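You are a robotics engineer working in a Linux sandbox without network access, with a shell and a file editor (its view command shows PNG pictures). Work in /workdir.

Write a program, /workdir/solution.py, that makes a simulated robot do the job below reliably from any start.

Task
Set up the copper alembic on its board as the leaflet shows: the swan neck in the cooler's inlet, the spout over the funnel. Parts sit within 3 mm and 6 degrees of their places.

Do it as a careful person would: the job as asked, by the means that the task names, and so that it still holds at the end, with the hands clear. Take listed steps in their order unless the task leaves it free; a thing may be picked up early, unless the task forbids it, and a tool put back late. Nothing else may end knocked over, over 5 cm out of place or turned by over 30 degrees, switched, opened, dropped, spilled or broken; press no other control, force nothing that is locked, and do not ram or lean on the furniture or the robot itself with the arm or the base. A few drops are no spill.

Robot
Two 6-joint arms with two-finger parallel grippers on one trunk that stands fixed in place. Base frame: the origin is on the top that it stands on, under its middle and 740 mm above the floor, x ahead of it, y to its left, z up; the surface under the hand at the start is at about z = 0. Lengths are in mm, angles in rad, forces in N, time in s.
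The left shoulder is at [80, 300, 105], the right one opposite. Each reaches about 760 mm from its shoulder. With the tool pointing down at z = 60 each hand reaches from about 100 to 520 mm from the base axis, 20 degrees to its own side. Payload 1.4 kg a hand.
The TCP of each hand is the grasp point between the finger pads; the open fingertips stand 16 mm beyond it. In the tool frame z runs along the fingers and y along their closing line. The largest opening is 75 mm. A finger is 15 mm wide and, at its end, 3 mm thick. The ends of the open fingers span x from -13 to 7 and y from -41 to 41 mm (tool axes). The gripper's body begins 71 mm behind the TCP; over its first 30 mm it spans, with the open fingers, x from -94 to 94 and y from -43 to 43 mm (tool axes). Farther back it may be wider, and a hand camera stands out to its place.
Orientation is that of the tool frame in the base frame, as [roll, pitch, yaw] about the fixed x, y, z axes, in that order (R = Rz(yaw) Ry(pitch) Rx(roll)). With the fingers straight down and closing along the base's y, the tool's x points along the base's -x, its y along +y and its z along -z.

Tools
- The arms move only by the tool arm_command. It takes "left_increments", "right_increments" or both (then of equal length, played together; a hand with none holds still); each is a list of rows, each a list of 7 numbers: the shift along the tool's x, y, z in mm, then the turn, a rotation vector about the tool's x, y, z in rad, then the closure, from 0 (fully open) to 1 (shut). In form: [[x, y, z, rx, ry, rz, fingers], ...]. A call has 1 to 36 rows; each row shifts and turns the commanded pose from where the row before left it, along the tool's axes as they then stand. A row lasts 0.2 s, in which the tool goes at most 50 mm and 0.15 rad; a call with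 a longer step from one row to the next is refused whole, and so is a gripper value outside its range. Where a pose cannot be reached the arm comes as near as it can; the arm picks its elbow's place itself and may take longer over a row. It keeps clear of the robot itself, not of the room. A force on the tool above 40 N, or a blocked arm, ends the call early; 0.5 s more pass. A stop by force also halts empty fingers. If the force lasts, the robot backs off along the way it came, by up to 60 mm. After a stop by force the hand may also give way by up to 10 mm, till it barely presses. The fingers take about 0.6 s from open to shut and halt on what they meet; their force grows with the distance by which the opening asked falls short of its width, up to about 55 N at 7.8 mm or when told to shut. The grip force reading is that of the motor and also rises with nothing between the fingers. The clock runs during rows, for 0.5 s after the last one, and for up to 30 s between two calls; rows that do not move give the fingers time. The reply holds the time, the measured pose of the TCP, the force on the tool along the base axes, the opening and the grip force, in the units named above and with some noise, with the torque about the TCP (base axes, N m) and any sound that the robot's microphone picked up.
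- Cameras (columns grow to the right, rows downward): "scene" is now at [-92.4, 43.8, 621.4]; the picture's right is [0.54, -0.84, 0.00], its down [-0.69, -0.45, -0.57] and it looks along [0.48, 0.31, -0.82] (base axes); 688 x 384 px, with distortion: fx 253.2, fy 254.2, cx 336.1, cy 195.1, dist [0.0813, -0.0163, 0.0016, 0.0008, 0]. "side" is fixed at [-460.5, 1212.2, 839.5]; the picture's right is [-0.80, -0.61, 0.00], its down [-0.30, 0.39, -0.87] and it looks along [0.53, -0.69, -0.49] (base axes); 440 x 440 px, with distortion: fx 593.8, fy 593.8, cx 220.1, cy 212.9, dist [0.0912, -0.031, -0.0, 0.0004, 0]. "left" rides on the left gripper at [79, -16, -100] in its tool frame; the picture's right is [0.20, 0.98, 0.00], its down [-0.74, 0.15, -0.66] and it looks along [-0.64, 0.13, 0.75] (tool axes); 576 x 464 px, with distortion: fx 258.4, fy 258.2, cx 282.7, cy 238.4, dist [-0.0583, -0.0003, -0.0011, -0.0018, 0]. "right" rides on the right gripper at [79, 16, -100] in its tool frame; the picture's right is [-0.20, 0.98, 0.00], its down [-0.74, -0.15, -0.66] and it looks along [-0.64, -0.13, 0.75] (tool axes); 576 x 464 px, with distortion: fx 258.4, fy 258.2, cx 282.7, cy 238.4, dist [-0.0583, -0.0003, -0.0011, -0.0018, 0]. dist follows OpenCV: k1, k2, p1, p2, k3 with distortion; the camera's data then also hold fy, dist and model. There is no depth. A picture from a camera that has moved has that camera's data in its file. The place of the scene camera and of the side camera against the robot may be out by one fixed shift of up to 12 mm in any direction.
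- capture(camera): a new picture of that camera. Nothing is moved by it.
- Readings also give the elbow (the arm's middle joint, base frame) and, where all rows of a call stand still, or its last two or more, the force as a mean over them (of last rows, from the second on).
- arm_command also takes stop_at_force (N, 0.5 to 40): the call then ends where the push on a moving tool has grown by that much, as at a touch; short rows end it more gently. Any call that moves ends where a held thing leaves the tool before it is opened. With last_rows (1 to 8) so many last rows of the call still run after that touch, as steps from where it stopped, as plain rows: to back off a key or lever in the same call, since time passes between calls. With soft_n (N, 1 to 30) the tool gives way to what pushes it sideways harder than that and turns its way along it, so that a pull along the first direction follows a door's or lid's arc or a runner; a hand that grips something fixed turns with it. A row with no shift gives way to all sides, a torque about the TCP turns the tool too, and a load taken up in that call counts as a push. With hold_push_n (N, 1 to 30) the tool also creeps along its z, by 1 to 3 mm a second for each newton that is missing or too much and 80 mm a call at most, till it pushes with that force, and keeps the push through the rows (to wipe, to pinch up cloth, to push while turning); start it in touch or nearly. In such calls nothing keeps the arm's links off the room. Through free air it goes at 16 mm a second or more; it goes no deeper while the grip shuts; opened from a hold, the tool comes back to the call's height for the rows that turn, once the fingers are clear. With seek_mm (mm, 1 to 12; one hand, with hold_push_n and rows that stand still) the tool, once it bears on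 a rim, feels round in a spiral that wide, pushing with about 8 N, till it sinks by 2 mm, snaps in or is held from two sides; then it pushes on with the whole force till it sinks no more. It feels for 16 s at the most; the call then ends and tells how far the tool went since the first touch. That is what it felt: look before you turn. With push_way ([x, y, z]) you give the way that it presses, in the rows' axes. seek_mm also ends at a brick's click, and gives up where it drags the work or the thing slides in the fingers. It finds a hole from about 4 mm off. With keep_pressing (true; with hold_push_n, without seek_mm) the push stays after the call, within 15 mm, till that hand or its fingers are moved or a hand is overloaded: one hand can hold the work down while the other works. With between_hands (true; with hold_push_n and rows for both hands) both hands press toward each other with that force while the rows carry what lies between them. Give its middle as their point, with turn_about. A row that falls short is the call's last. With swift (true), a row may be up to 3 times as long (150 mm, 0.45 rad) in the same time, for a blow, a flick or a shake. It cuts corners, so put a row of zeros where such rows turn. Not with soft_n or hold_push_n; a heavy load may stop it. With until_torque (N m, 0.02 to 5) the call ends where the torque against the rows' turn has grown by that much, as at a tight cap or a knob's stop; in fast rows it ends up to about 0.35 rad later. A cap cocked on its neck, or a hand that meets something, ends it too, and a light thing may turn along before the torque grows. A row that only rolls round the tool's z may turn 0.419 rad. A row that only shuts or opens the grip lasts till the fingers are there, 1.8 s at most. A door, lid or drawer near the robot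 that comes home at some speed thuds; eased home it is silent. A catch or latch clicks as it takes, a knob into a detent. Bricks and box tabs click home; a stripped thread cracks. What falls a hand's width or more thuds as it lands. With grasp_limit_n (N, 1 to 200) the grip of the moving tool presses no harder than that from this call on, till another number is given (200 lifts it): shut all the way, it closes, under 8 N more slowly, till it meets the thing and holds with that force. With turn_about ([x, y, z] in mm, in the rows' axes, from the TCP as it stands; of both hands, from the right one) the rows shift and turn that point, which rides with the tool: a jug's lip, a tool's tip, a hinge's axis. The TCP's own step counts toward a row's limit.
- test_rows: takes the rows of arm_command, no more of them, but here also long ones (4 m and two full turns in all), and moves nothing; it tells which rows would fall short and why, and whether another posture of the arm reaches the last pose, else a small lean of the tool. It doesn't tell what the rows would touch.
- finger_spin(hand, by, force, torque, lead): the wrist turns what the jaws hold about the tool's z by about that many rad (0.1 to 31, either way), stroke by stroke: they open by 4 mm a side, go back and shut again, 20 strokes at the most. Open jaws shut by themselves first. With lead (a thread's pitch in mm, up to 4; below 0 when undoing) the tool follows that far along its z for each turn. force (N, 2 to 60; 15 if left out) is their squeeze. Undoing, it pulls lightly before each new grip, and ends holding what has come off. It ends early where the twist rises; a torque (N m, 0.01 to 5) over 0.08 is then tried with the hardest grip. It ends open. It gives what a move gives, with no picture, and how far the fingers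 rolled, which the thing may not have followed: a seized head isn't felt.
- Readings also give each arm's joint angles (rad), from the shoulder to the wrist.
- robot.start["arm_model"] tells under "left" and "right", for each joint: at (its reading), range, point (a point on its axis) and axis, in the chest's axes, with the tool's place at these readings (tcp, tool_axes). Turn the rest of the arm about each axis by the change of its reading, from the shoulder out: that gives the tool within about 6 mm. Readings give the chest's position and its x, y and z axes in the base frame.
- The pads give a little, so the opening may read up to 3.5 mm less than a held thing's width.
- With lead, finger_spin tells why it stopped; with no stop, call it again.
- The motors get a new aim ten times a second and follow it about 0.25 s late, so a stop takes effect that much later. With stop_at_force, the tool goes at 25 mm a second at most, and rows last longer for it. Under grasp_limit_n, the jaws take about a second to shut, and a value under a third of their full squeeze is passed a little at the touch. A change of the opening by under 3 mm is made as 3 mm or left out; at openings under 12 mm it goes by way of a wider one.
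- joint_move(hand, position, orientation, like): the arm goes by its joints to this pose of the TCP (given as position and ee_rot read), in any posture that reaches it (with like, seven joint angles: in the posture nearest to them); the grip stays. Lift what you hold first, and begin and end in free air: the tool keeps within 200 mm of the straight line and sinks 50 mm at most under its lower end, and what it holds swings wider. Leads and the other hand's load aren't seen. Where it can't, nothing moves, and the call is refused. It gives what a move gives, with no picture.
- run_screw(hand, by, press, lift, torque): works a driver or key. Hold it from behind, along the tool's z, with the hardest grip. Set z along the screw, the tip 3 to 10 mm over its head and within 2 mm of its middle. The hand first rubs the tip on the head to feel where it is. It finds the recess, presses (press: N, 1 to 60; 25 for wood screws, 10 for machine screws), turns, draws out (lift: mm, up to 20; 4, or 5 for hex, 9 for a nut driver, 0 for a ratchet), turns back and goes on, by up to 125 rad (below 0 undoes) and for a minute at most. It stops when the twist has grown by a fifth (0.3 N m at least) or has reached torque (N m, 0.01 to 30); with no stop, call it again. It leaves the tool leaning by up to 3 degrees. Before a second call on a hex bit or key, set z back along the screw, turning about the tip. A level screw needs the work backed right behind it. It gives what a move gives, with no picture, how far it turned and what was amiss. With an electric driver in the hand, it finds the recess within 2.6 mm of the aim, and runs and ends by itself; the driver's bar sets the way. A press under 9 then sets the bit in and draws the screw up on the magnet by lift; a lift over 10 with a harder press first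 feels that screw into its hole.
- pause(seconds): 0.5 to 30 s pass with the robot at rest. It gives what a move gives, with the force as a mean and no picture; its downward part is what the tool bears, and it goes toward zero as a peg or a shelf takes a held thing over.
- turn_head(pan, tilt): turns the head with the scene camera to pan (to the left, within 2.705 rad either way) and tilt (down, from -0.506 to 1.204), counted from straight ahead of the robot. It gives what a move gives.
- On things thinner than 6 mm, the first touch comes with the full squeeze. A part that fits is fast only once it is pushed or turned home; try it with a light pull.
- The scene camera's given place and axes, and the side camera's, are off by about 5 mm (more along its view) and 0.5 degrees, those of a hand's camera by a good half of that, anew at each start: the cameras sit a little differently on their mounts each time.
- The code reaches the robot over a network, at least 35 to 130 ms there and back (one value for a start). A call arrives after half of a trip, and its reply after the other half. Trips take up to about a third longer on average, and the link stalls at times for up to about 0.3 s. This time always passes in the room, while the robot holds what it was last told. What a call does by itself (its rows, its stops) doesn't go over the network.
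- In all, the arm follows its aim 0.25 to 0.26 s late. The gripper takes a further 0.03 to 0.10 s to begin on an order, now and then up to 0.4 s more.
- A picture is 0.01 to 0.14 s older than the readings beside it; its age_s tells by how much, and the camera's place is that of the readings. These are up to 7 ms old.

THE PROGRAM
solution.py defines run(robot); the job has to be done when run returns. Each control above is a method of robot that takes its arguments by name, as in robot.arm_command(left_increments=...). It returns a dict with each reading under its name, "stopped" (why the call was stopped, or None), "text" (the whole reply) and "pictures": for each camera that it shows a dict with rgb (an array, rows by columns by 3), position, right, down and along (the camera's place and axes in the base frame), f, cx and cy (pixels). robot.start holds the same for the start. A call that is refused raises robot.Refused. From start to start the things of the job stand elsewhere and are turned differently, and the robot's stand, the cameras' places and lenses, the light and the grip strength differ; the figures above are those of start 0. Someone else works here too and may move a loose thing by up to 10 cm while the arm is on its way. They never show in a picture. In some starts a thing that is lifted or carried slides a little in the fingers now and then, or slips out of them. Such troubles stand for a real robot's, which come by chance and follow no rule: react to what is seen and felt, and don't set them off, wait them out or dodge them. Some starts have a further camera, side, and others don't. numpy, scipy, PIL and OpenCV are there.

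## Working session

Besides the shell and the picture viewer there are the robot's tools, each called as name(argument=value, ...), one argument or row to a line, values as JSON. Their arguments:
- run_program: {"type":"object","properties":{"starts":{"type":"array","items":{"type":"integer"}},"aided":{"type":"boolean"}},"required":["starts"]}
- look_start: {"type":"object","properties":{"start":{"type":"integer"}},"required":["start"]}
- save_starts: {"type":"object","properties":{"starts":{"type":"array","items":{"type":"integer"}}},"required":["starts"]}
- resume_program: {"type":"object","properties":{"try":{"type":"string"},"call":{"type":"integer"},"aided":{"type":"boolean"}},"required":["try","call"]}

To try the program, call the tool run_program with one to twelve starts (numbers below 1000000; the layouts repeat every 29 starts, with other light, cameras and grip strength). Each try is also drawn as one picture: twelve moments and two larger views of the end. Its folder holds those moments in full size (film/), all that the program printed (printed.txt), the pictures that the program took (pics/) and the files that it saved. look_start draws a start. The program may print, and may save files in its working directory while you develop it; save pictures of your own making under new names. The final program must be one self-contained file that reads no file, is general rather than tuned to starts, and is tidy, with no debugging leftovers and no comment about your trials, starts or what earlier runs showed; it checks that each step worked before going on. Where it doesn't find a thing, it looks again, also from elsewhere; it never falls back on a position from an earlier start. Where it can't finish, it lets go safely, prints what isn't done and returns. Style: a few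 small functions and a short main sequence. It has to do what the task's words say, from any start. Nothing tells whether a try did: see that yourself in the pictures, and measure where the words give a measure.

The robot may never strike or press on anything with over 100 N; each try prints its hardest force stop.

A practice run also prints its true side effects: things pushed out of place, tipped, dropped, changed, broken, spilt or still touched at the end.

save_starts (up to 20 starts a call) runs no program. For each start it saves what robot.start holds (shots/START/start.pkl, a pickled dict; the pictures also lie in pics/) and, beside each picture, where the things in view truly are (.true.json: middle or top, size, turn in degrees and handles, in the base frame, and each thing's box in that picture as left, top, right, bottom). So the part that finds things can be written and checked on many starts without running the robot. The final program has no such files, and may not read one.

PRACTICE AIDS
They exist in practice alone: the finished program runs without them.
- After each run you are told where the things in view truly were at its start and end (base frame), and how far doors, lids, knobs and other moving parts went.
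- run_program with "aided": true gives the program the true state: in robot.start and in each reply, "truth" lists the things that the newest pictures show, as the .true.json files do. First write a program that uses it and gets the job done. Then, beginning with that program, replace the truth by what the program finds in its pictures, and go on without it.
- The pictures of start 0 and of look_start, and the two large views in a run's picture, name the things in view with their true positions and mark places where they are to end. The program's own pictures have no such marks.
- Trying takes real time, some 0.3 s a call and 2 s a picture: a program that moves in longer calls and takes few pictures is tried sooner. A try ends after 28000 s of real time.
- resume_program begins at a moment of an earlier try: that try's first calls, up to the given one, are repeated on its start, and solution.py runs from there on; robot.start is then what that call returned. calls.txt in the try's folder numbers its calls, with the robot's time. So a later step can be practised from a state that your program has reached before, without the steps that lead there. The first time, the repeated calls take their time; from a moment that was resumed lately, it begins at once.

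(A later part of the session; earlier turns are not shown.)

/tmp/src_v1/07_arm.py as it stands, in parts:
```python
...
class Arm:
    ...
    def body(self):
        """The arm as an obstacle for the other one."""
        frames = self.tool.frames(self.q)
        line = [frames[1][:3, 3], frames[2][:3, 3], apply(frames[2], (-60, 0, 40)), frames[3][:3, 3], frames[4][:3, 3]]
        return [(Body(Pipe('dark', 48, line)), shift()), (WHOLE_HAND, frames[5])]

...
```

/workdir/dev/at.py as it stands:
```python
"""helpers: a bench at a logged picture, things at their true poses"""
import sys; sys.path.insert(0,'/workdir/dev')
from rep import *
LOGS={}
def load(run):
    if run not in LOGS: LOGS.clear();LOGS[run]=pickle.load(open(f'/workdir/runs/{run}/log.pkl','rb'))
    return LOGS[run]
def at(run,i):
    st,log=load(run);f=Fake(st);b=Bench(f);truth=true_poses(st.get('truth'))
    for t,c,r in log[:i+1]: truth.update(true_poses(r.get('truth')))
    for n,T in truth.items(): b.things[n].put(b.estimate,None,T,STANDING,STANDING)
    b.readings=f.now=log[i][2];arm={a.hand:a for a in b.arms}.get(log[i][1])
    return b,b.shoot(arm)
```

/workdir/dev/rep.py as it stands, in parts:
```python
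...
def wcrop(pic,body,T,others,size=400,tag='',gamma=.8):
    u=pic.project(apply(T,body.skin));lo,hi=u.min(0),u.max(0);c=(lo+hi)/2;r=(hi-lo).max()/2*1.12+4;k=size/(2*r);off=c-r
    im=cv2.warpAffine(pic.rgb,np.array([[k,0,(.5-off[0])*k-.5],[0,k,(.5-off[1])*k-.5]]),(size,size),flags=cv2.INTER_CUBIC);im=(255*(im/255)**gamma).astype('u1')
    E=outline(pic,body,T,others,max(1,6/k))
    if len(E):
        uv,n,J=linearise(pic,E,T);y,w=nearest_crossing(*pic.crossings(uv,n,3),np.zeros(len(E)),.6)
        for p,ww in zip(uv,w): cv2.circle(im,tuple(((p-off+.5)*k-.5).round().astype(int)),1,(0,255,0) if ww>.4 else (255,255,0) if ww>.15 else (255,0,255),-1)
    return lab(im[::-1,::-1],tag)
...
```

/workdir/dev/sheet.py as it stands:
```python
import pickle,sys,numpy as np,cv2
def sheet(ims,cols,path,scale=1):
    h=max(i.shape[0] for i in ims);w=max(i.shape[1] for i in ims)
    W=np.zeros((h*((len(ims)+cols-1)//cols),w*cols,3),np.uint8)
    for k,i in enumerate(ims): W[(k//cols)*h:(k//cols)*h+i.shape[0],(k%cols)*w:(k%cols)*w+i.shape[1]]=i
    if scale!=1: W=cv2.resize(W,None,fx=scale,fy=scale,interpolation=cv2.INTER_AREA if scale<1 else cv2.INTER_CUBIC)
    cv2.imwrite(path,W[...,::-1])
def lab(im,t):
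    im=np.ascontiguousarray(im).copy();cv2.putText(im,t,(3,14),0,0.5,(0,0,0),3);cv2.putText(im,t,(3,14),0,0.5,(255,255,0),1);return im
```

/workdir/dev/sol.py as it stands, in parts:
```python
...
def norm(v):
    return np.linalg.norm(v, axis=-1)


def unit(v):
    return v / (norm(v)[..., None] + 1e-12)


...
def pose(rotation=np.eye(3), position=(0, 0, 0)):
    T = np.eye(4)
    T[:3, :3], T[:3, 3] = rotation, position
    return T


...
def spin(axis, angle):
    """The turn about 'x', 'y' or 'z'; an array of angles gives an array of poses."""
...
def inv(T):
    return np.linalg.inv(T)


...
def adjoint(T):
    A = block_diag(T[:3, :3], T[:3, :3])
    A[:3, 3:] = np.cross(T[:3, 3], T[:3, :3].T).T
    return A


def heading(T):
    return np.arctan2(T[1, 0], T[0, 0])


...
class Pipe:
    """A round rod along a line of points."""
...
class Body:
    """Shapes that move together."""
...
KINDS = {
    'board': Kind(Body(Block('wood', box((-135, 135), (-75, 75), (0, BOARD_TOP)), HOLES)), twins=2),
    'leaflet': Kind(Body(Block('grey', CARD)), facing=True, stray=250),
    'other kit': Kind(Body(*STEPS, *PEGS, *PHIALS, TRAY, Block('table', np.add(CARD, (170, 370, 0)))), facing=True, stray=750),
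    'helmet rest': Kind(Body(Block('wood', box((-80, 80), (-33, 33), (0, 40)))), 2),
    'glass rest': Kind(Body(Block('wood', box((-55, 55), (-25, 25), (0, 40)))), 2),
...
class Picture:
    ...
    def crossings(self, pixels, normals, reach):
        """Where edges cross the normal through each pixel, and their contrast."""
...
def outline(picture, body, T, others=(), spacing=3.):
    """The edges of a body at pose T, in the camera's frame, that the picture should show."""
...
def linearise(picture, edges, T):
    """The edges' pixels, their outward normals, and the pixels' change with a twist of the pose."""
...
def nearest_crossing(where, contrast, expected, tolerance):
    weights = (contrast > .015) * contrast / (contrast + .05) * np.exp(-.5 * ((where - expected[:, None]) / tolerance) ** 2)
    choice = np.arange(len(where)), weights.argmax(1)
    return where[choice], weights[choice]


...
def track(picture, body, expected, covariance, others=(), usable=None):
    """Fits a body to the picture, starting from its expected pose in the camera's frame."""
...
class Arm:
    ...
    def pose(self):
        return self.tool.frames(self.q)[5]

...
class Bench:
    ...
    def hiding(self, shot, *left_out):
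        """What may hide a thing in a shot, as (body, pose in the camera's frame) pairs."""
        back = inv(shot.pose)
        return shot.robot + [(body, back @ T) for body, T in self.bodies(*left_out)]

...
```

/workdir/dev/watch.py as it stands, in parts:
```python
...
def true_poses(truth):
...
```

```bash
cd /workdir; sed -n '/take column/,$p' runs/021_start66/trace.txt | cut -c1-170 | head -30; echo; sed -n '/take thermometer/,$p' runs/021_start82/trace.txt | cut -c1-170; grep -c . runs/021_start73/trace.txt; sed -n '/take bottle/,$p' runs/021_start73/trace.txt | cut -c1-170 | head -30
```

```text
-- take column call 251 pic 72
   plan right merit 0.61 tilt 35 Grip(y=0, z=50, width=52, opening=75.0, merit=1.0, roll=0.0) False
-- put column call 268 pic 77
   plan merit 0.64 False
-- recover no free way call 268 pic 77
-- put column call 269 pic 77
   plan merit 0.64 False
-- recover no free way call 269 pic 77
-- put column call 270 pic 77
   plan merit 0.64 False
-- recover no free way call 270 pic 77
-- put column call 271 pic 77
   plan merit 0.64 False
-- recover no free way call 271 pic 77
-- put column call 272 pic 77
   plan merit 0.64 False
-- recover no free way call 272 pic 77
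-- put column call 273 pic 77
   plan merit 0.64 False
-- recover no free way call 273 pic 77
-- put column call 274 pic 77
   plan merit 0.64 False
-- recover no free way call 274 pic 77
-- put column call 275 pic 77
   plan merit 0.64 False
-- recover no free way call 275 pic 77
-- put column call 276 pic 77
   plan merit 0.64 False
-- recover no free way call 276 pic 77
-- put column call 277 pic 77

-- take thermometer call 744 pic 185
   plan right merit 0.27 tilt 49 Grip(y=0, z=51, width=18, opening=44, merit=1.0, roll=0.0) False
-- put thermometer call 759 pic 189
   plan merit 0.47 False
   side 17.19 height 74.94 2
   side 0.61 height 36.10 2
   side 0.24 height 1.16 2
   release side 0.24 height 1.16 force [0.2, 0.7, 1.0]
   DONE thermometer est [-0.1  0.2  0.4  0.1  0.3] true [-70.7  20.3 248. ] 1023s unknowns 386
289
-- take bottle call 449 pic 128
   plan right merit 0.57 tilt 14 Grip(y=0, z=32, width=40, opening=68, merit=1.0, roll=0.0) False
-- recover the bottle is not seen call 464 pic 132
-- seek bottle call 472 pic 135
   guess 10 [694.1 186.2   0.    0.2] on None
   guess 5 [  76.9 -438.8   -0.    -2. ] on None
   guess 22 [  75.2 -439.8   -0.    -1.9] on None
   guess 32 [  75.4 -439.4    0.    -2.6] on None
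-- take bottle call 485 pic 139
   plan right merit 0.54 tilt 14 Grip(y=0, z=32, width=40, opening=68, merit=1.0, roll=0.0) False
-- recover the bottle is not seen call 499 pic 143
-- seek bottle call 507 pic 146
   guess 6 [  75.4 -438.3   -0.    -3.3] on None
   guess 19 [  73.5 -439.9   -0.    -3.3] on None
   guess 17 [  73.3 -440.3    0.    -0.4] on None
   guess 17 [  73.5 -439.7   -0.    -3.3] on None
   guess 17 [  73.2 -440.4    0.    -0.3] on None
   guess 18 [  74.7 -439.    -0.    -3.3] on None
-- take bottle call 528 pic 152
   plan right merit 0.54 tilt 14 Grip(y=0, z=32, width=40, opening=68, merit=1.0, roll=0.0) False
-- recover the bottle is not seen call 542 pic 156
-- seek bottle call 550 pic 159
   guess 8 [689.2 197.8   0.    0.2] on None
   guess 3 [  73.5 -435.7   -0.    -3.8] on None
   guess 21 [  72.  -439.6    0.    -8.6] on None
   guess 35 [  71.4 -439.2    0.    -8.3] on None
-- take bottle call 561 pic 163
   plan right merit 0.53 tilt 14 Grip(y=0, z=32, width=40, opening=68, merit=1.0, roll=0.0) False
-- recover the bottle is not seen call 575 pic 167
-- seek bottle call 583 pic 170
```

```bash
cd /workdir; export OMP_NUM_THREADS=1 OPENBLAS_NUM_THREADS=1; cat dev/rep.py | head -60; cat dev/pics.py; cat > dev/tru.py <<'E'
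"""python dev/tru.py RUN name a:b -> the truth of a thing at each picture"""
import sys; sys.path.insert(0,'/workdir/dev')
from at import *
st,log=load(sys.argv[1]);a,b=map(int,sys.argv[3].split(':'));last=None
for i,(tag,c,r) in list(enumerate(log))[a:b]:
    for t in r.get('truth') or ():
        if sys.argv[2] in t['name']:
            s=(t['centre'],t['yaw'],t['tilt'])
            if s!=last: print(i+1,tag,c,*s,'widths',r['left_width'],r['right_width'])
            last=s;break
E
ulimit -v 1900000; timeout 100 python dev/tru.py 021_start72 'coil cooler' 0:212
```

```text
import sys,pickle,os; sys.path.insert(0,'/workdir/dev')
from sol import *; from sheet import *
exec(open('/workdir/dev/aid.py').read())
class Fake:
    def __init__(s,st): s.start=st
    def capture(s,camera): return s.now
def draw(im,pic,body,T,k,col=(0,255,255),others=(),off=(0,0),sp=2.):
    e=outline(pic,body,T,others,sp)
    for u in pic.project(apply(T,e[:,POINT])): cv2.circle(im,tuple(((u-off+.5)*k-.5).round().astype(int)),0,col,-1)
def crop(pic,body,T,size=400,others=(),tag='',over=True,pad=1.15,gamma=1):
    u=pic.project(apply(T,body.skin));lo,hi=u.min(0),u.max(0);c=(lo+hi)/2;r=(hi-lo).max()/2*pad+4;k=size/(2*r);off=c-r
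    im=cv2.warpAffine(pic.rgb,np.array([[k,0,(.5-off[0])*k-.5],[0,k,(.5-off[1])*k-.5]]),(size,size),flags=cv2.INTER_CUBIC)
    if gamma!=1: im=(255*(im/255)**gamma).astype('u1')
    if over: draw(im,pic,body,T,k,others=others,off=off,sp=max(.8,4/k))
    return lab(im[::-1,::-1],tag)
SEATZ=dict(burner=15,tripod=11,pot=83,sieve=159,column=166,pillar=9,bottle=15,funnel=55,cooler=113,helmet=214,thermometer=248)
def replay(path):
    """calibrates on the board and the seated parts; returns the views with their poses"""
    st,log=pickle.load(open(path,'rb'));f=Fake(st);b=Bench(f);arms={a.hand:a for a in b.arms};truth=true_poses(st['truth']);views=[];seated=[];B=b.things['board']
    for i,(tag,cam,r) in enumerate(log):
        truth.update(true_poses(r.get('truth')))
        if cam not in arms: continue
        if not B.place: B.put(b.estimate,None,truth['board'],STANDING,STANDING*.01)
        n=tag.split()[-1];a=arms[cam];b.readings=f.now=r;b.moment=None
        now=[m for m in ORDER[:ORDER.index(n)]] if n in ORDER else []
        if n in ORDER and tag.startswith('put') and r['left_grip_force']<3 and r['right_grip_force']<3 and abs(truth[n][2,3]-SEATZ[n])<1: now.append(n)
        for m in now:
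            if m not in seated:
                seated.append(m);L=inv(truth['board'])@truth[m];L[2,3]=SEATZ[m];b.things[m].put(b.estimate,B,L,np.array([1,1,.01,1e-4,1e-4,.02]),STANDING*.01)
        if not tag.startswith(('put','board')): continue
        shot=b.shoot(a)
        if n in ORDER and n not in now: shot.robot.append((KINDS[n].body,inv(shot.pose)@truth[n]))
        if tag=='board': b.learn_mount(a,shot)
        seen=[m for m in ['board']+now if b.sight(shot,b.things[m])]
        if len(seen)>1: views.append(dict(i=i,tag=tag,data=r['pictures'][cam],T=shot.moment.relative(a.camera,B)[0],others={m:b.hiding(shot,b.things[m]) for m in seen}))
    return views,{m:b.things[m].place.local() for m in seated}
def elev(v): 
    e=inv(v['T'])[:3,3]-KINDS[v['tag']].body.middle; return np.degrees(np.arcsin(unit(e)[2]))
def wcrop(pic,body,T,others,size=400,tag='',gamma=.8):
    u=pic.project(apply(T,body.skin));lo,hi=u.min(0),u.max(0);c=(lo+hi)/2;r=(hi-lo).max()/2*1.12+4;k=size/(2*r);off=c-r
    im=cv2.warpAffine(pic.rgb,np.array([[k,0,(.5-off[0])*k-.5],[0,k,(.5-off[1])*k-.5]]),(size,size),flags=cv2.INTER_CUBIC);im=(255*(im/255)**gamma).astype('u1')
    E=outline(pic,body,T,others,max(1,6/k))
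    if len(E):
        uv,n,J=linearise(pic,E,T);y,w=nearest_crossing(*pic.crossings(uv,n,3),np.zeros(len(E)),.6)
        for p,ww in zip(uv,w): cv2.circle(im,tuple(((p-off+.5)*k-.5).round().astype(int)),1,(0,255,0) if ww>.4 else (255,255,0) if ww>.15 else (255,0,255),-1)
    return lab(im[::-1,::-1],tag)
def bodies(o): return [(KINDS[x].body if isinstance(x,str) else x,T) for x,T in o]
def show(T): return to_twist(T)*(1,1,1,57.3,57.3,57.3)
"""python dev/pics.py RUN tagprefix [cols] [scale] [first:last]: contact sheet of logged pictures"""
import sys,pickle; sys.path.insert(0,'/workdir/dev')
from sheet import *
st,log=pickle.load(open(f'/workdir/runs/{sys.argv[1]}/log.pkl','rb'))
ims=[lab(r['pictures'][c]['rgb'][::-1,::-1] if c in('left','right') else r['pictures'][c]['rgb'],f'{i} {t} {c}') for i,(t,c,r) in enumerate(log) if any(t.startswith(p) for p in sys.argv[2].split(','))]
if len(sys.argv)>5: ims=ims[slice(*[int(x) if x else None for x in sys.argv[5].split(':')])]
sheet(ims,int(sys.argv[3]) if len(sys.argv)>3 else 4,'/tmp/a.png',float(sys.argv[4]) if len(sys.argv)>4 else .7)
1 survey scene [305.0, -266.0, 50.0] -51.0 0 widths 75.1 75.1
152 take cooler right [303.0, -266.0, 72.0] -51.0 0 widths 53.3 56.6
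153 put cooler right [390.0, 133.0, 214.0] 85.0 3 widths 53.3 56.6
155 put cooler right [383.0, 134.0, 176.0] 86.0 0 widths 53.3 56.6
157 put cooler right [384.0, 134.0, 183.0] 87.0 1 widths 53.3 56.6
159 put cooler right [386.0, 132.0, 178.0] 85.0 1 widths 53.3 56.6
161 put cooler right [384.0, 133.0, 179.0] 85.0 2 widths 53.3 56.6
163 put cooler right [383.0, 132.0, 164.0] 85.0 1 widths 53.3 56.6
165 put cooler right [385.0, 133.0, 163.0] 84.0 0 widths 53.3 72.5
172 take cooler left [382.0, 136.0, 183.0] 84.0 1 widths 56.6 72.5
173 put cooler left [383.0, 133.0, 207.0] 82.0 1 widths 56.6 72.5
175 put cooler left [384.0, 131.0, 179.0] 80.0 0 widths 56.6 72.5
177 put cooler left [384.0, 132.0, 179.0] 80.0 0 widths 56.6 72.5
179 put cooler left [384.0, 132.0, 165.0] 80.0 0 widths 56.6 72.5
181 put cooler left [384.0, 131.0, 163.0] 79.0 0 widths 72.5 72.5
```

```bash
cd /workdir; export OMP_NUM_THREADS=1 OPENBLAS_NUM_THREADS=1; ulimit -v 1900000; timeout 100 python dev/pics.py 021_start72 'take cooler,put cooler' 4 .62 1:13
```

```text
(no output)
```

View /tmp/a.png

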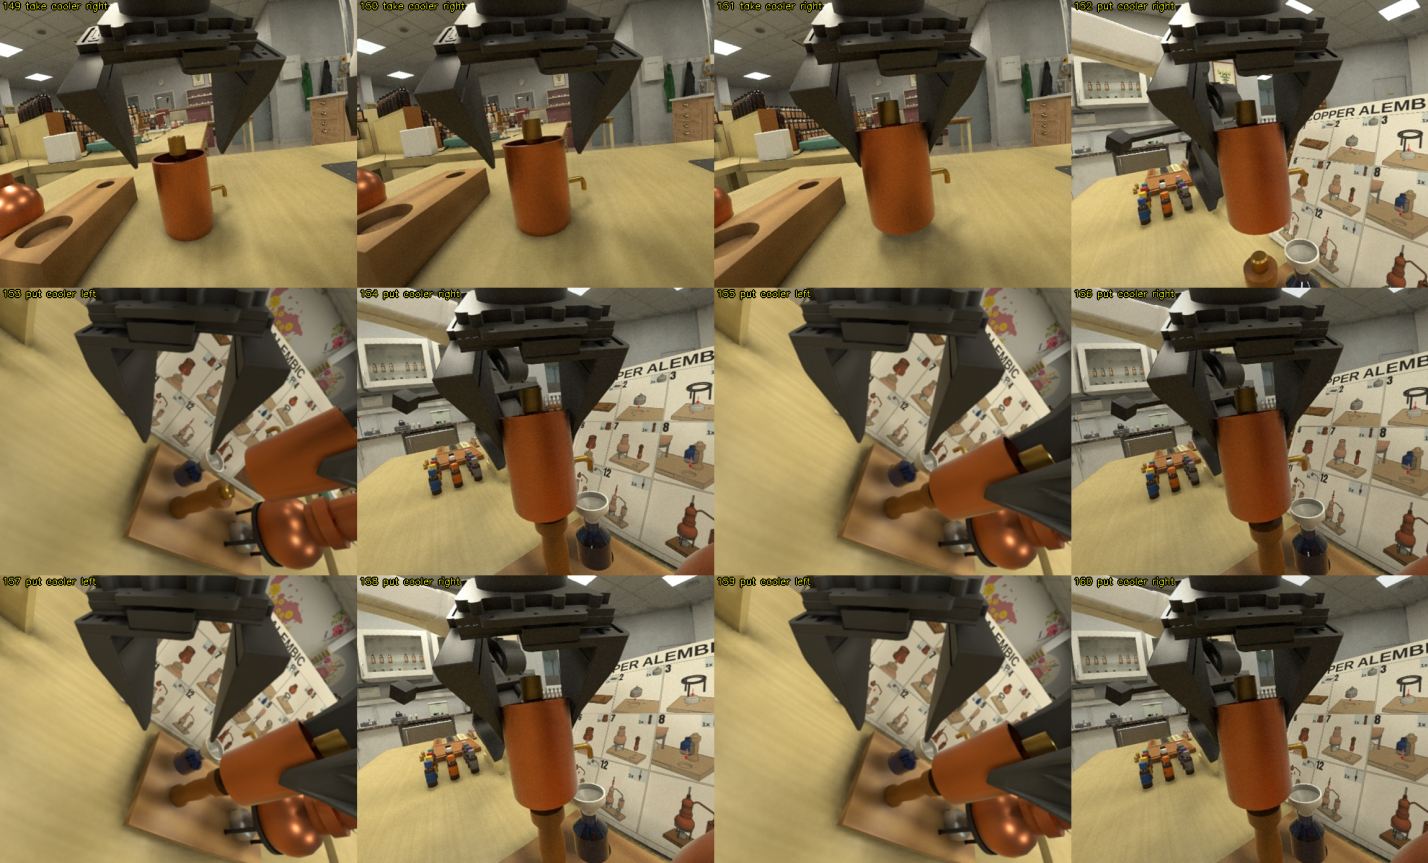

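```bash
cd /workdir; export OMP_NUM_THREADS=1 OPENBLAS_NUM_THREADS=1; cat > /tmp/t.py <<'E'
import sys; sys.path.insert(0,'/workdir/dev')
from at import *
ims=[]
for i in map(int,sys.argv[2].split(',')):
    b,shot=at(sys.argv[1],i);t=b.things['cooler']
    hid=shot.robot[:2]
    exp=inv(shot.pose)@b.pose(t);sw=adjoint(exp)*np.array([10,10,10,.06,.06,.05])
    m=track(shot.picture,t.body,exp,sw@sw.T,hid)
    # camera turn error from the board or from the axis
    seen=m.T@spin('z',heading(inv(m.T)@exp))
    turns=np.radians(np.arange(-21,22,3))
    sc=[]
    for a in turns:
        T=seen@spin('z',a);E=outline(shot.picture,t.body.details,T,hid+[(t.body,T)],1.5)
        if len(E)<3: sc.append(0);continue
        uv,n,J=linearise(shot.picture,E,T);y,w=nearest_crossing(*shot.picture.crossings(uv,n,3),np.zeros(len(E)),.7);sc.append(w.sum())
    eye=inv(seen)[:3,3]-(0,-50,15)
    print(i,'q %.2f'%m.quality,'fit turn %.1f'%np.degrees(heading(inv(seen)@m.T)),'sens %.2f'%norm(unit(eye)[1:]),np.round(sc).astype(int))
    ims.append(wcrop(shot.picture,t.body,m.T,hid,380,str(i)))
sheet(ims,4,'/tmp/a.png',1)
E
ulimit -v 1900000; timeout 300 python /tmp/t.py 021_start72 149,150,151,154,155,165,169,170,171,174,175,181
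```

```text
149 q 0.57 fit turn 1.2 sens 0.73 [10  6  7  6 10  5  7 12  9  5  7  6  7  3  2]
150 q 0.60 fit turn 0.8 sens 0.71 [ 9  8  6 10  6  6  6 11 10  6  5  4  7  3  2]
151 q 0.62 fit turn -0.7 sens 0.71 [ 5  5  7  6 12  9  6  6  6  7  6  4  3  2  1]
154 q 0.44 fit turn -0.8 sens 0.73 [17 16 12 18 10  8  9  8  7 10  3  2  3  3  1]
155 q 0.39 fit turn 0.6 sens 0.81 [0 0 0 0 1 4 3 6 4 2 6 6 6 4 4]
165 q 0.47 fit turn 0.3 sens 0.83 [ 0  0  0  0  0  5  0 10  4  6  4  7  8 12 10]
169 q 0.56 fit turn 2.4 sens 0.99 [0 0 0 0 0 0 0 0 0 0 0 0 0 0 0]
170 q 0.56 fit turn 1.8 sens 0.99 [0 0 0 0 0 0 0 0 0 0 0 0 0 0 0]
171 q 0.55 fit turn -2.2 sens 0.99 [0 0 0 0 0 0 0 0 0 0 0 0 0 0 0]
174 q 0.54 fit turn -1.4 sens 0.99 [0 0 0 0 0 0 0 0 0 0 0 0 0 0 0]
175 q 0.43 fit turn -0.0 sens 0.58 [11  8  8 11  9  7 10 17 11  8 12  9 10 10  9]
181 q 0.48 fit turn 0.7 sens 0.61 [10  9 10  9  7  7 11 15 10 10 10 12 12 10  9]
```

View /tmp/a.png

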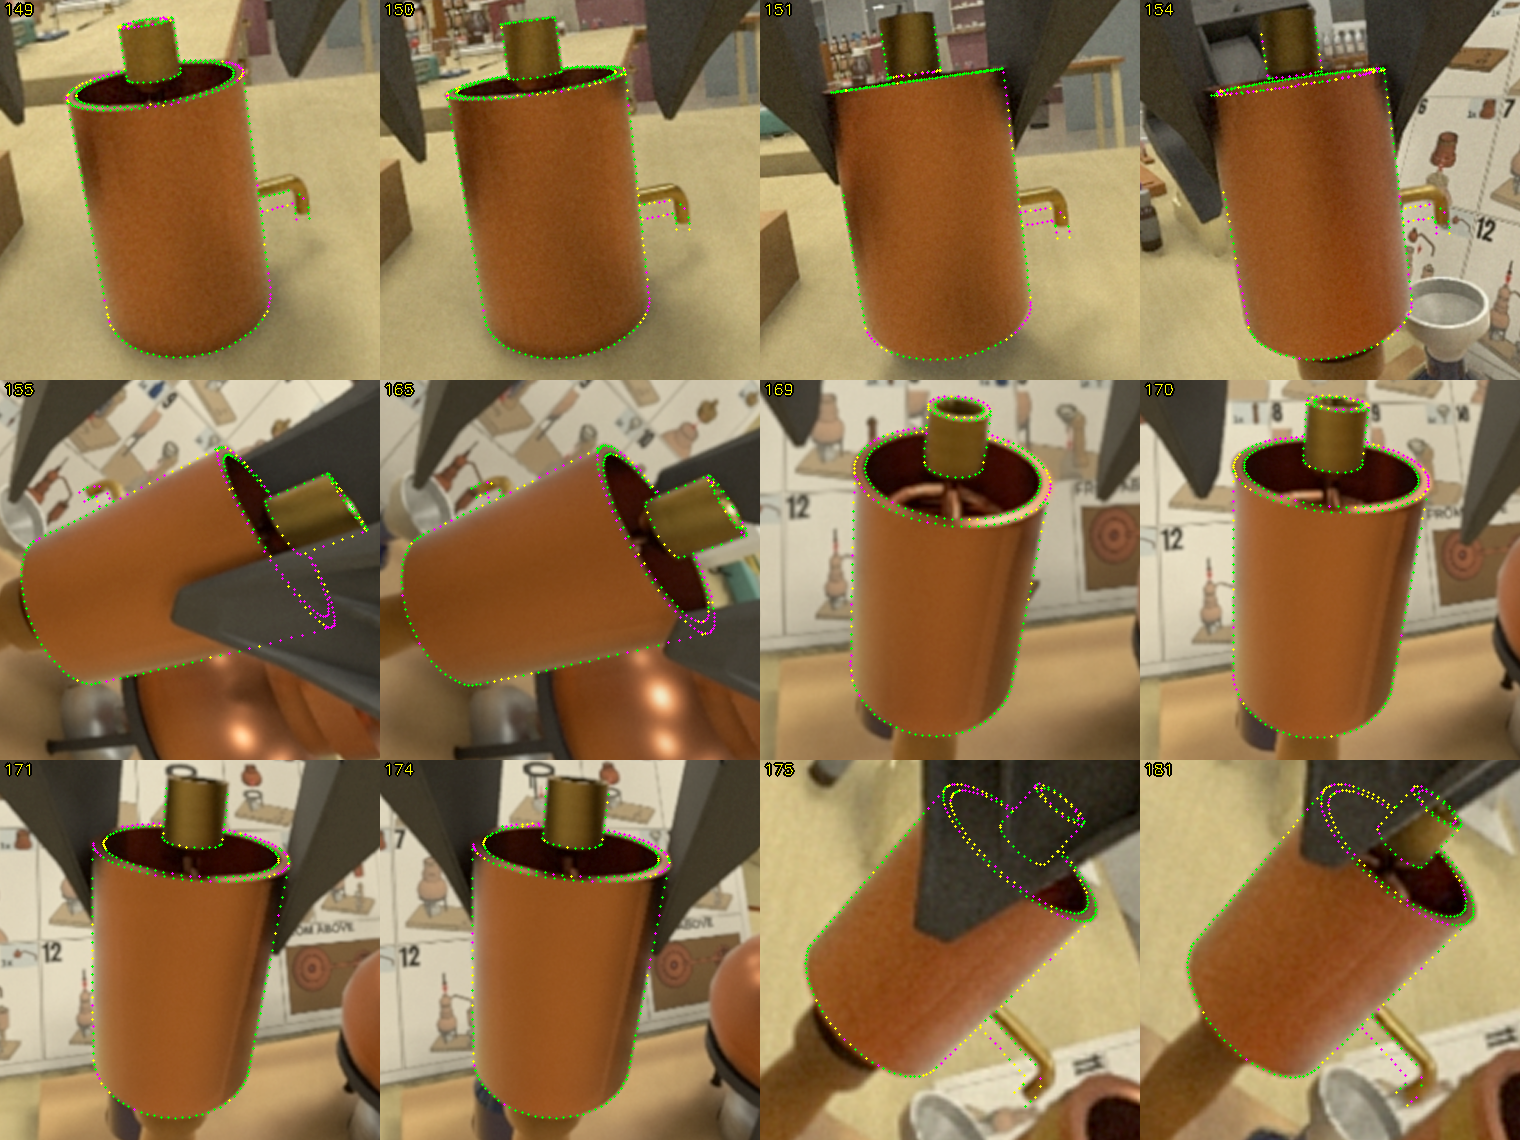

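```bash
cd /workdir; export OMP_NUM_THREADS=1 OPENBLAS_NUM_THREADS=1; cat > dev/views.py <<'E'
"""python dev/views.py name RUN.. -> /tmp/views_name.pkl: near views of a thing with its fitted pose"""
import sys; sys.path.insert(0,'/workdir/dev')
from at import *
name=sys.argv[1];V=[]
for run in sys.argv[2:]:
    st,log=load(run);last={}
    for i,(tag,c,r) in enumerate(log):
        if c=='scene' or name not in true_poses(r.get('truth')) or not (name in tag or len(sys.argv)<0 or 'helmet' in tag or 'thermo' in tag): continue
        b,shot=at(run,i);t=b.things[name];exp=inv(shot.pose)@b.pose(t)
        if norm(exp[:3,3])>330 or (c in last and norm(last[c]-inv(exp)[:3,3])<25): continue
        last[c]=inv(exp)[:3,3];hid=b.hiding(shot,t);sw=adjoint(exp)*np.array([10,10,10,.06,.06,.001])
        body=Body(*[s for s in t.body.shapes if isinstance(s,Lathe)])
        m=track(shot.picture,body,exp,sw@sw.T,hid)
        if m.quality<.4 or m.count<80: continue
        T=m.T@spin('z',heading(inv(m.T)@exp));E=outline(shot.picture,t.body.details,T,hid+[(t.body,T)],1.5)
        if len(E)<25: continue
        V.append(dict(run=run,i=i,data=r['pictures'][c],T=T,hid=[(x,y) for x,y in hid if norm(y[:3,3])<500]))
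pickle.dump(V,open(f'/tmp/views_{name}.pkl','wb'));print(len(V))
E
ulimit -v 1900000; timeout 500 python dev/views.py cooler 019_start61 019_start63 019_start65 021_start82 021_start72
cat > /tmp/t2.py <<'E'
import sys; sys.path.insert(0,'/workdir/dev')
from at import *
V=pickle.load(open('/tmp/views_cooler.pkl','rb'));B=KINDS['cooler'].body;ims=[]
for v in V:
    e=inv(v['T'])[:3,3]-(0,-50,20);ims.append(wcrop(Picture(v['data']),B.details,v['T'],v['hid']+[(B,v['T'])],190,'%s/%d a%.0f e%.0f'%(v['run'][-2:],v['i'],np.degrees(np.arctan2(e[0],-e[1])),np.degrees(np.arcsin(unit(e)[2])))))
sheet(ims[:48],8,'/tmp/a.png',1)
E
timeout 100 python /tmp/t2.py
```

```text
Traceback (most recent call last):
  File "/workdir/dev/views.py", line 9, in <module>
    b,shot=at(run,i);t=b.things[name];exp=inv(shot.pose)@b.pose(t)
           ~~^^^^^^^
  File "/workdir/dev/at.py", line 9, in at
    st,log=load(run);f=Fake(st);b=Bench(f);truth=true_poses(st.get('truth'))
                                  ~~~~~^^^
  File "/workdir/dev/sol.py", line 1129, in __init__
    self.robot, self.readings, self.estimate = robot, dict(robot.start), Estimate()
                                                                         ~~~~~~~~^^
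  File "/workdir/dev/sol.py", line 792, in __init__
    self.old_matrix, self.old_vector = np.zeros((UNKNOWNS, UNKNOWNS)), np.zeros(UNKNOWNS)
                                       ~~~~~~~~^^^^^^^^^^^^^^^^^^^^^^
numpy._core._exceptions._ArrayMemoryError: Unable to allocate 24.7 MiB for an array with shape (1800, 1800) and data type float64
Traceback (most recent call last):
  File "/tmp/t2.py", line 3, in <module>
    V=pickle.load(open('/tmp/views_cooler.pkl','rb'));B=KINDS['cooler'].body;ims=[]
                  ~~~~^^^^^^^^^^^^^^^^^^^^^^^^^^^^^^
FileNotFoundError: [Errno 2] No such file or directory: '/tmp/views_cooler.pkl'
```

View /tmp/a.png

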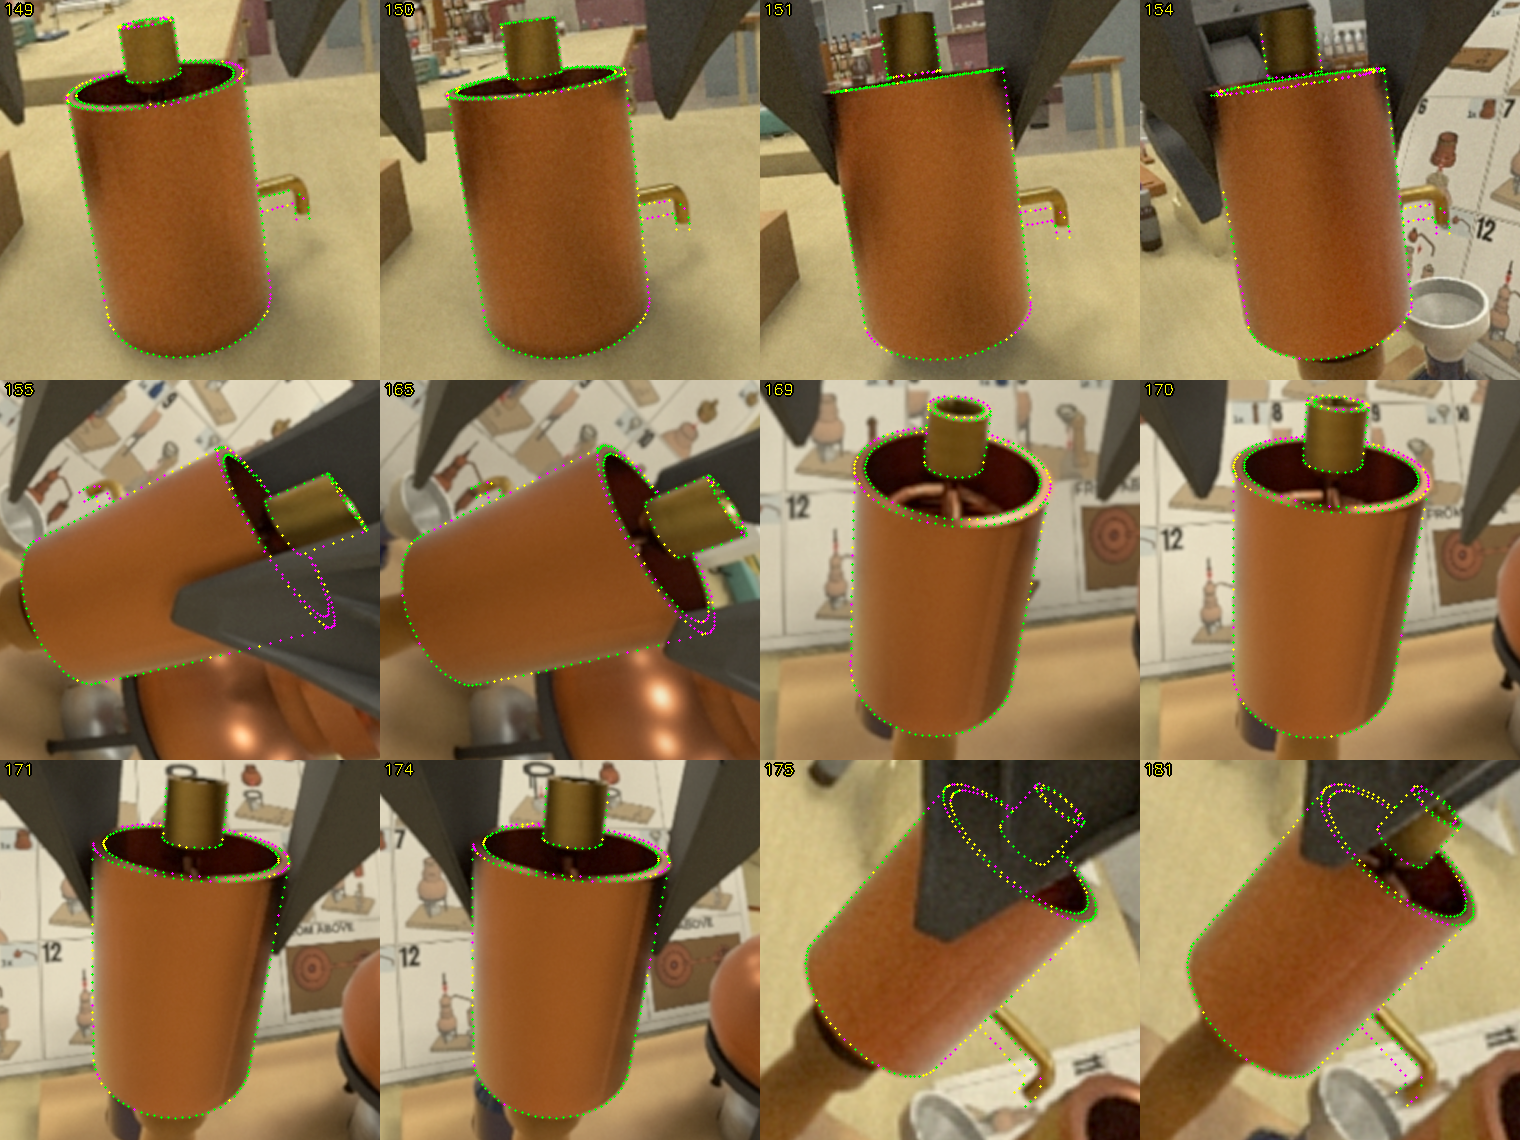

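```bash
cd /workdir; export OMP_NUM_THREADS=1 OPENBLAS_NUM_THREADS=1; sed -i 's/^def at(run,i):/import gc\ndef at(run,i):\n    gc.collect()/' dev/at.py; ulimit -v 1900000; timeout 500 python dev/views.py cooler 019_start61 019_start63 019_start65 021_start82 021_start72 && timeout 100 python /tmp/t2.py
```

```text
25
```

View /tmp/a.png

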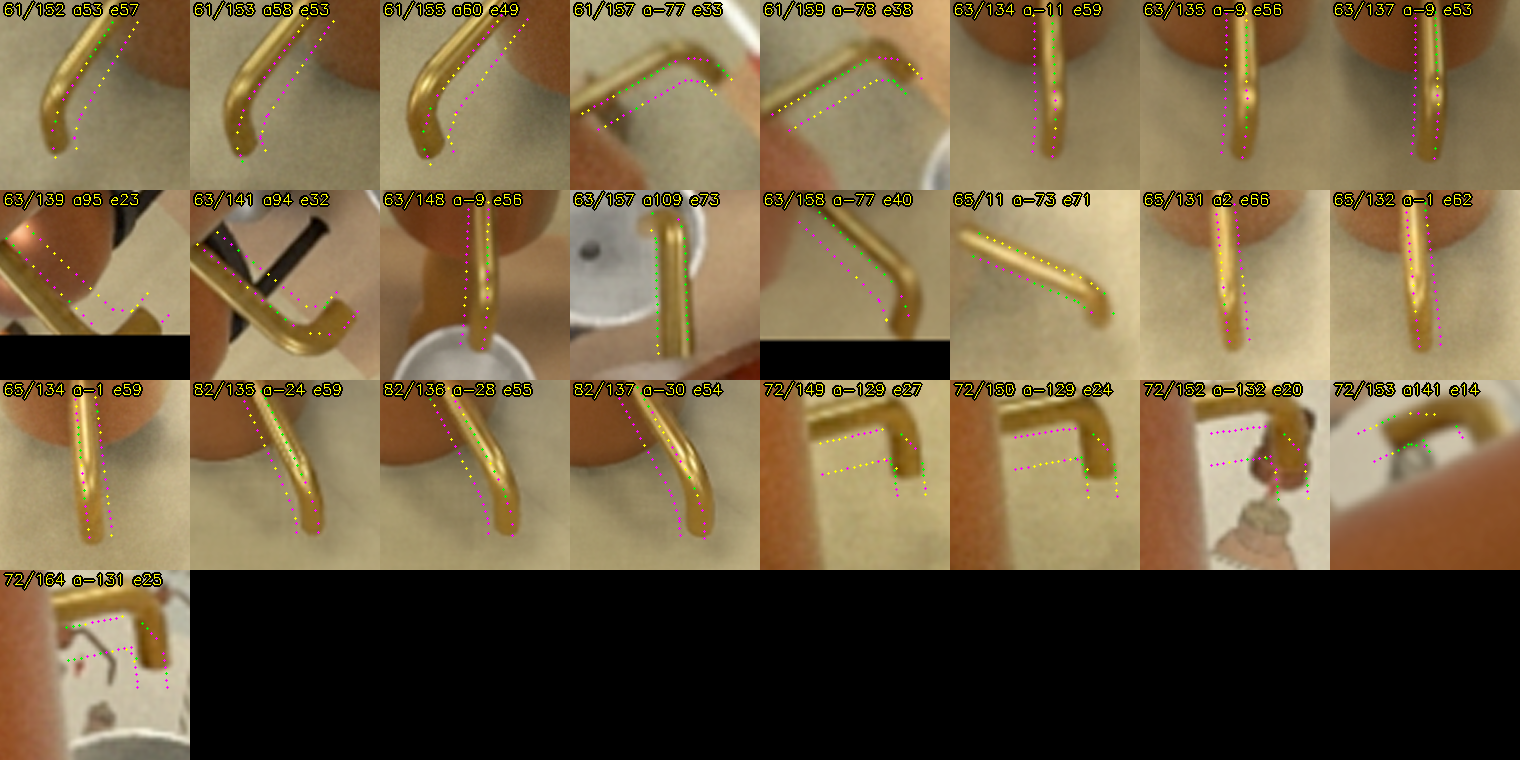

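```bash
cd /workdir; export OMP_NUM_THREADS=1 OPENBLAS_NUM_THREADS=1; cat > /tmp/t3.py <<'E'
import sys; sys.path.insert(0,'/workdir/dev')
from at import *
from scipy.optimize import minimize
V=pickle.load(open('/tmp/views_cooler.pkl','rb'));B=KINDS['cooler'].body
for v in V: v['p']=Picture(v['data']);v['yaw']=0.
def mk(p): return Body(Pipe('brass',p[0],[(0,-28,p[1]),(0,-p[2],p[3]),(0,-p[4],p[5]),(0,-p[4],p[6])]))
L=Body(*B.shapes[:2])
def sc(body,v,yaw,tol):
    T=v['T']@spin('z',yaw);E=outline(v['p'],body,T,[(L,T)],1.5)
    if len(E)<3: return 0
    uv,n,J=linearise(v['p'],E,T);y,w=nearest_crossing(*v['p'].crossings(uv,n,3),np.zeros(len(E)),tol);return w.mean()-.01*(yaw/.045)**2
p=np.array([2.6,28.5,53.4,24,57.5,19,10.])
for it,tol in enumerate((1.,.8,.7,.7)):
    body=mk(p)
    for v in V:
        ys=np.radians(np.arange(-6,6.1,.5)) if it<2 else v['yaw']+np.radians(np.arange(-1,1.1,.2));v['yaw']=ys[np.argmax([sc(body,v,y,tol) for y in ys])]
    for k in range(6):
        ds=np.arange(-3,4)*(.1 if k==0 else .5 if it<2 else .25);s=[sum(sc(mk(p+np.eye(7)[k]*d),v,v['yaw'],tol) for v in V) for d in ds];p[k]+=ds[np.argmax(s)]
    print(p.round(2),max(s)/len(V),np.degrees([v['yaw'] for v in V]).round(1),flush=True)
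ims=[]
for v in V:
    T=v['T']@spin('z',v['yaw']);ims.append(wcrop(v['p'],mk(p),T,[(L,T)],170,'%d'%v['i']))
sheet(ims[:24],8,'/tmp/a.png',1)
E
ulimit -v 1900000; timeout 500 python /tmp/t3.py
```

```text
[ 2.5 28.5 54.4 24.  57.5 19.5 10. ] 0.6388701907086968 [-2.  -2.5 -2.5  0.5  1.   2.5  2.5  1.  -3.   0.5  2.5  1.   2.   0.5 -1.5 -1.5 -1.   2.   2.5  3.   1.   0.5 -1.  -0.5 -1. ]
[ 2.5 28.5 55.4 24.  57.5 19.5 10. ] 0.5951699366586716 [-2.  -2.  -2.   0.   0.5  2.5  2.5  2.  -3.   1.   2.5  2.   2.   0.5 -1.  -1.5 -1.   2.   2.5  3.   1.5  0.5 -0.5 -0.5 -1. ]
[ 2.5  28.5  55.4  24.25 57.5  19.5  10.  ] 0.5724436730146736 [-2.2 -2.  -1.8 -0.   0.5  2.7  2.7  1.8 -2.6  1.2  2.3  2.   1.6  0.3 -1.2 -1.3 -1.2  1.6  2.5  3.   1.5  0.5 -0.7 -0.5 -0.8]
[ 2.5  28.5  56.15 24.5  57.5  18.75 10.  ] 0.5819415925088773 [-2.  -2.2 -1.6 -0.2  0.3  2.7  2.7  1.8 -2.2  1.6  2.3  2.   1.4  0.3 -1.2 -1.5 -1.2  1.8  2.5  3.   1.1  1.1 -0.7 -0.3 -0.6]
```

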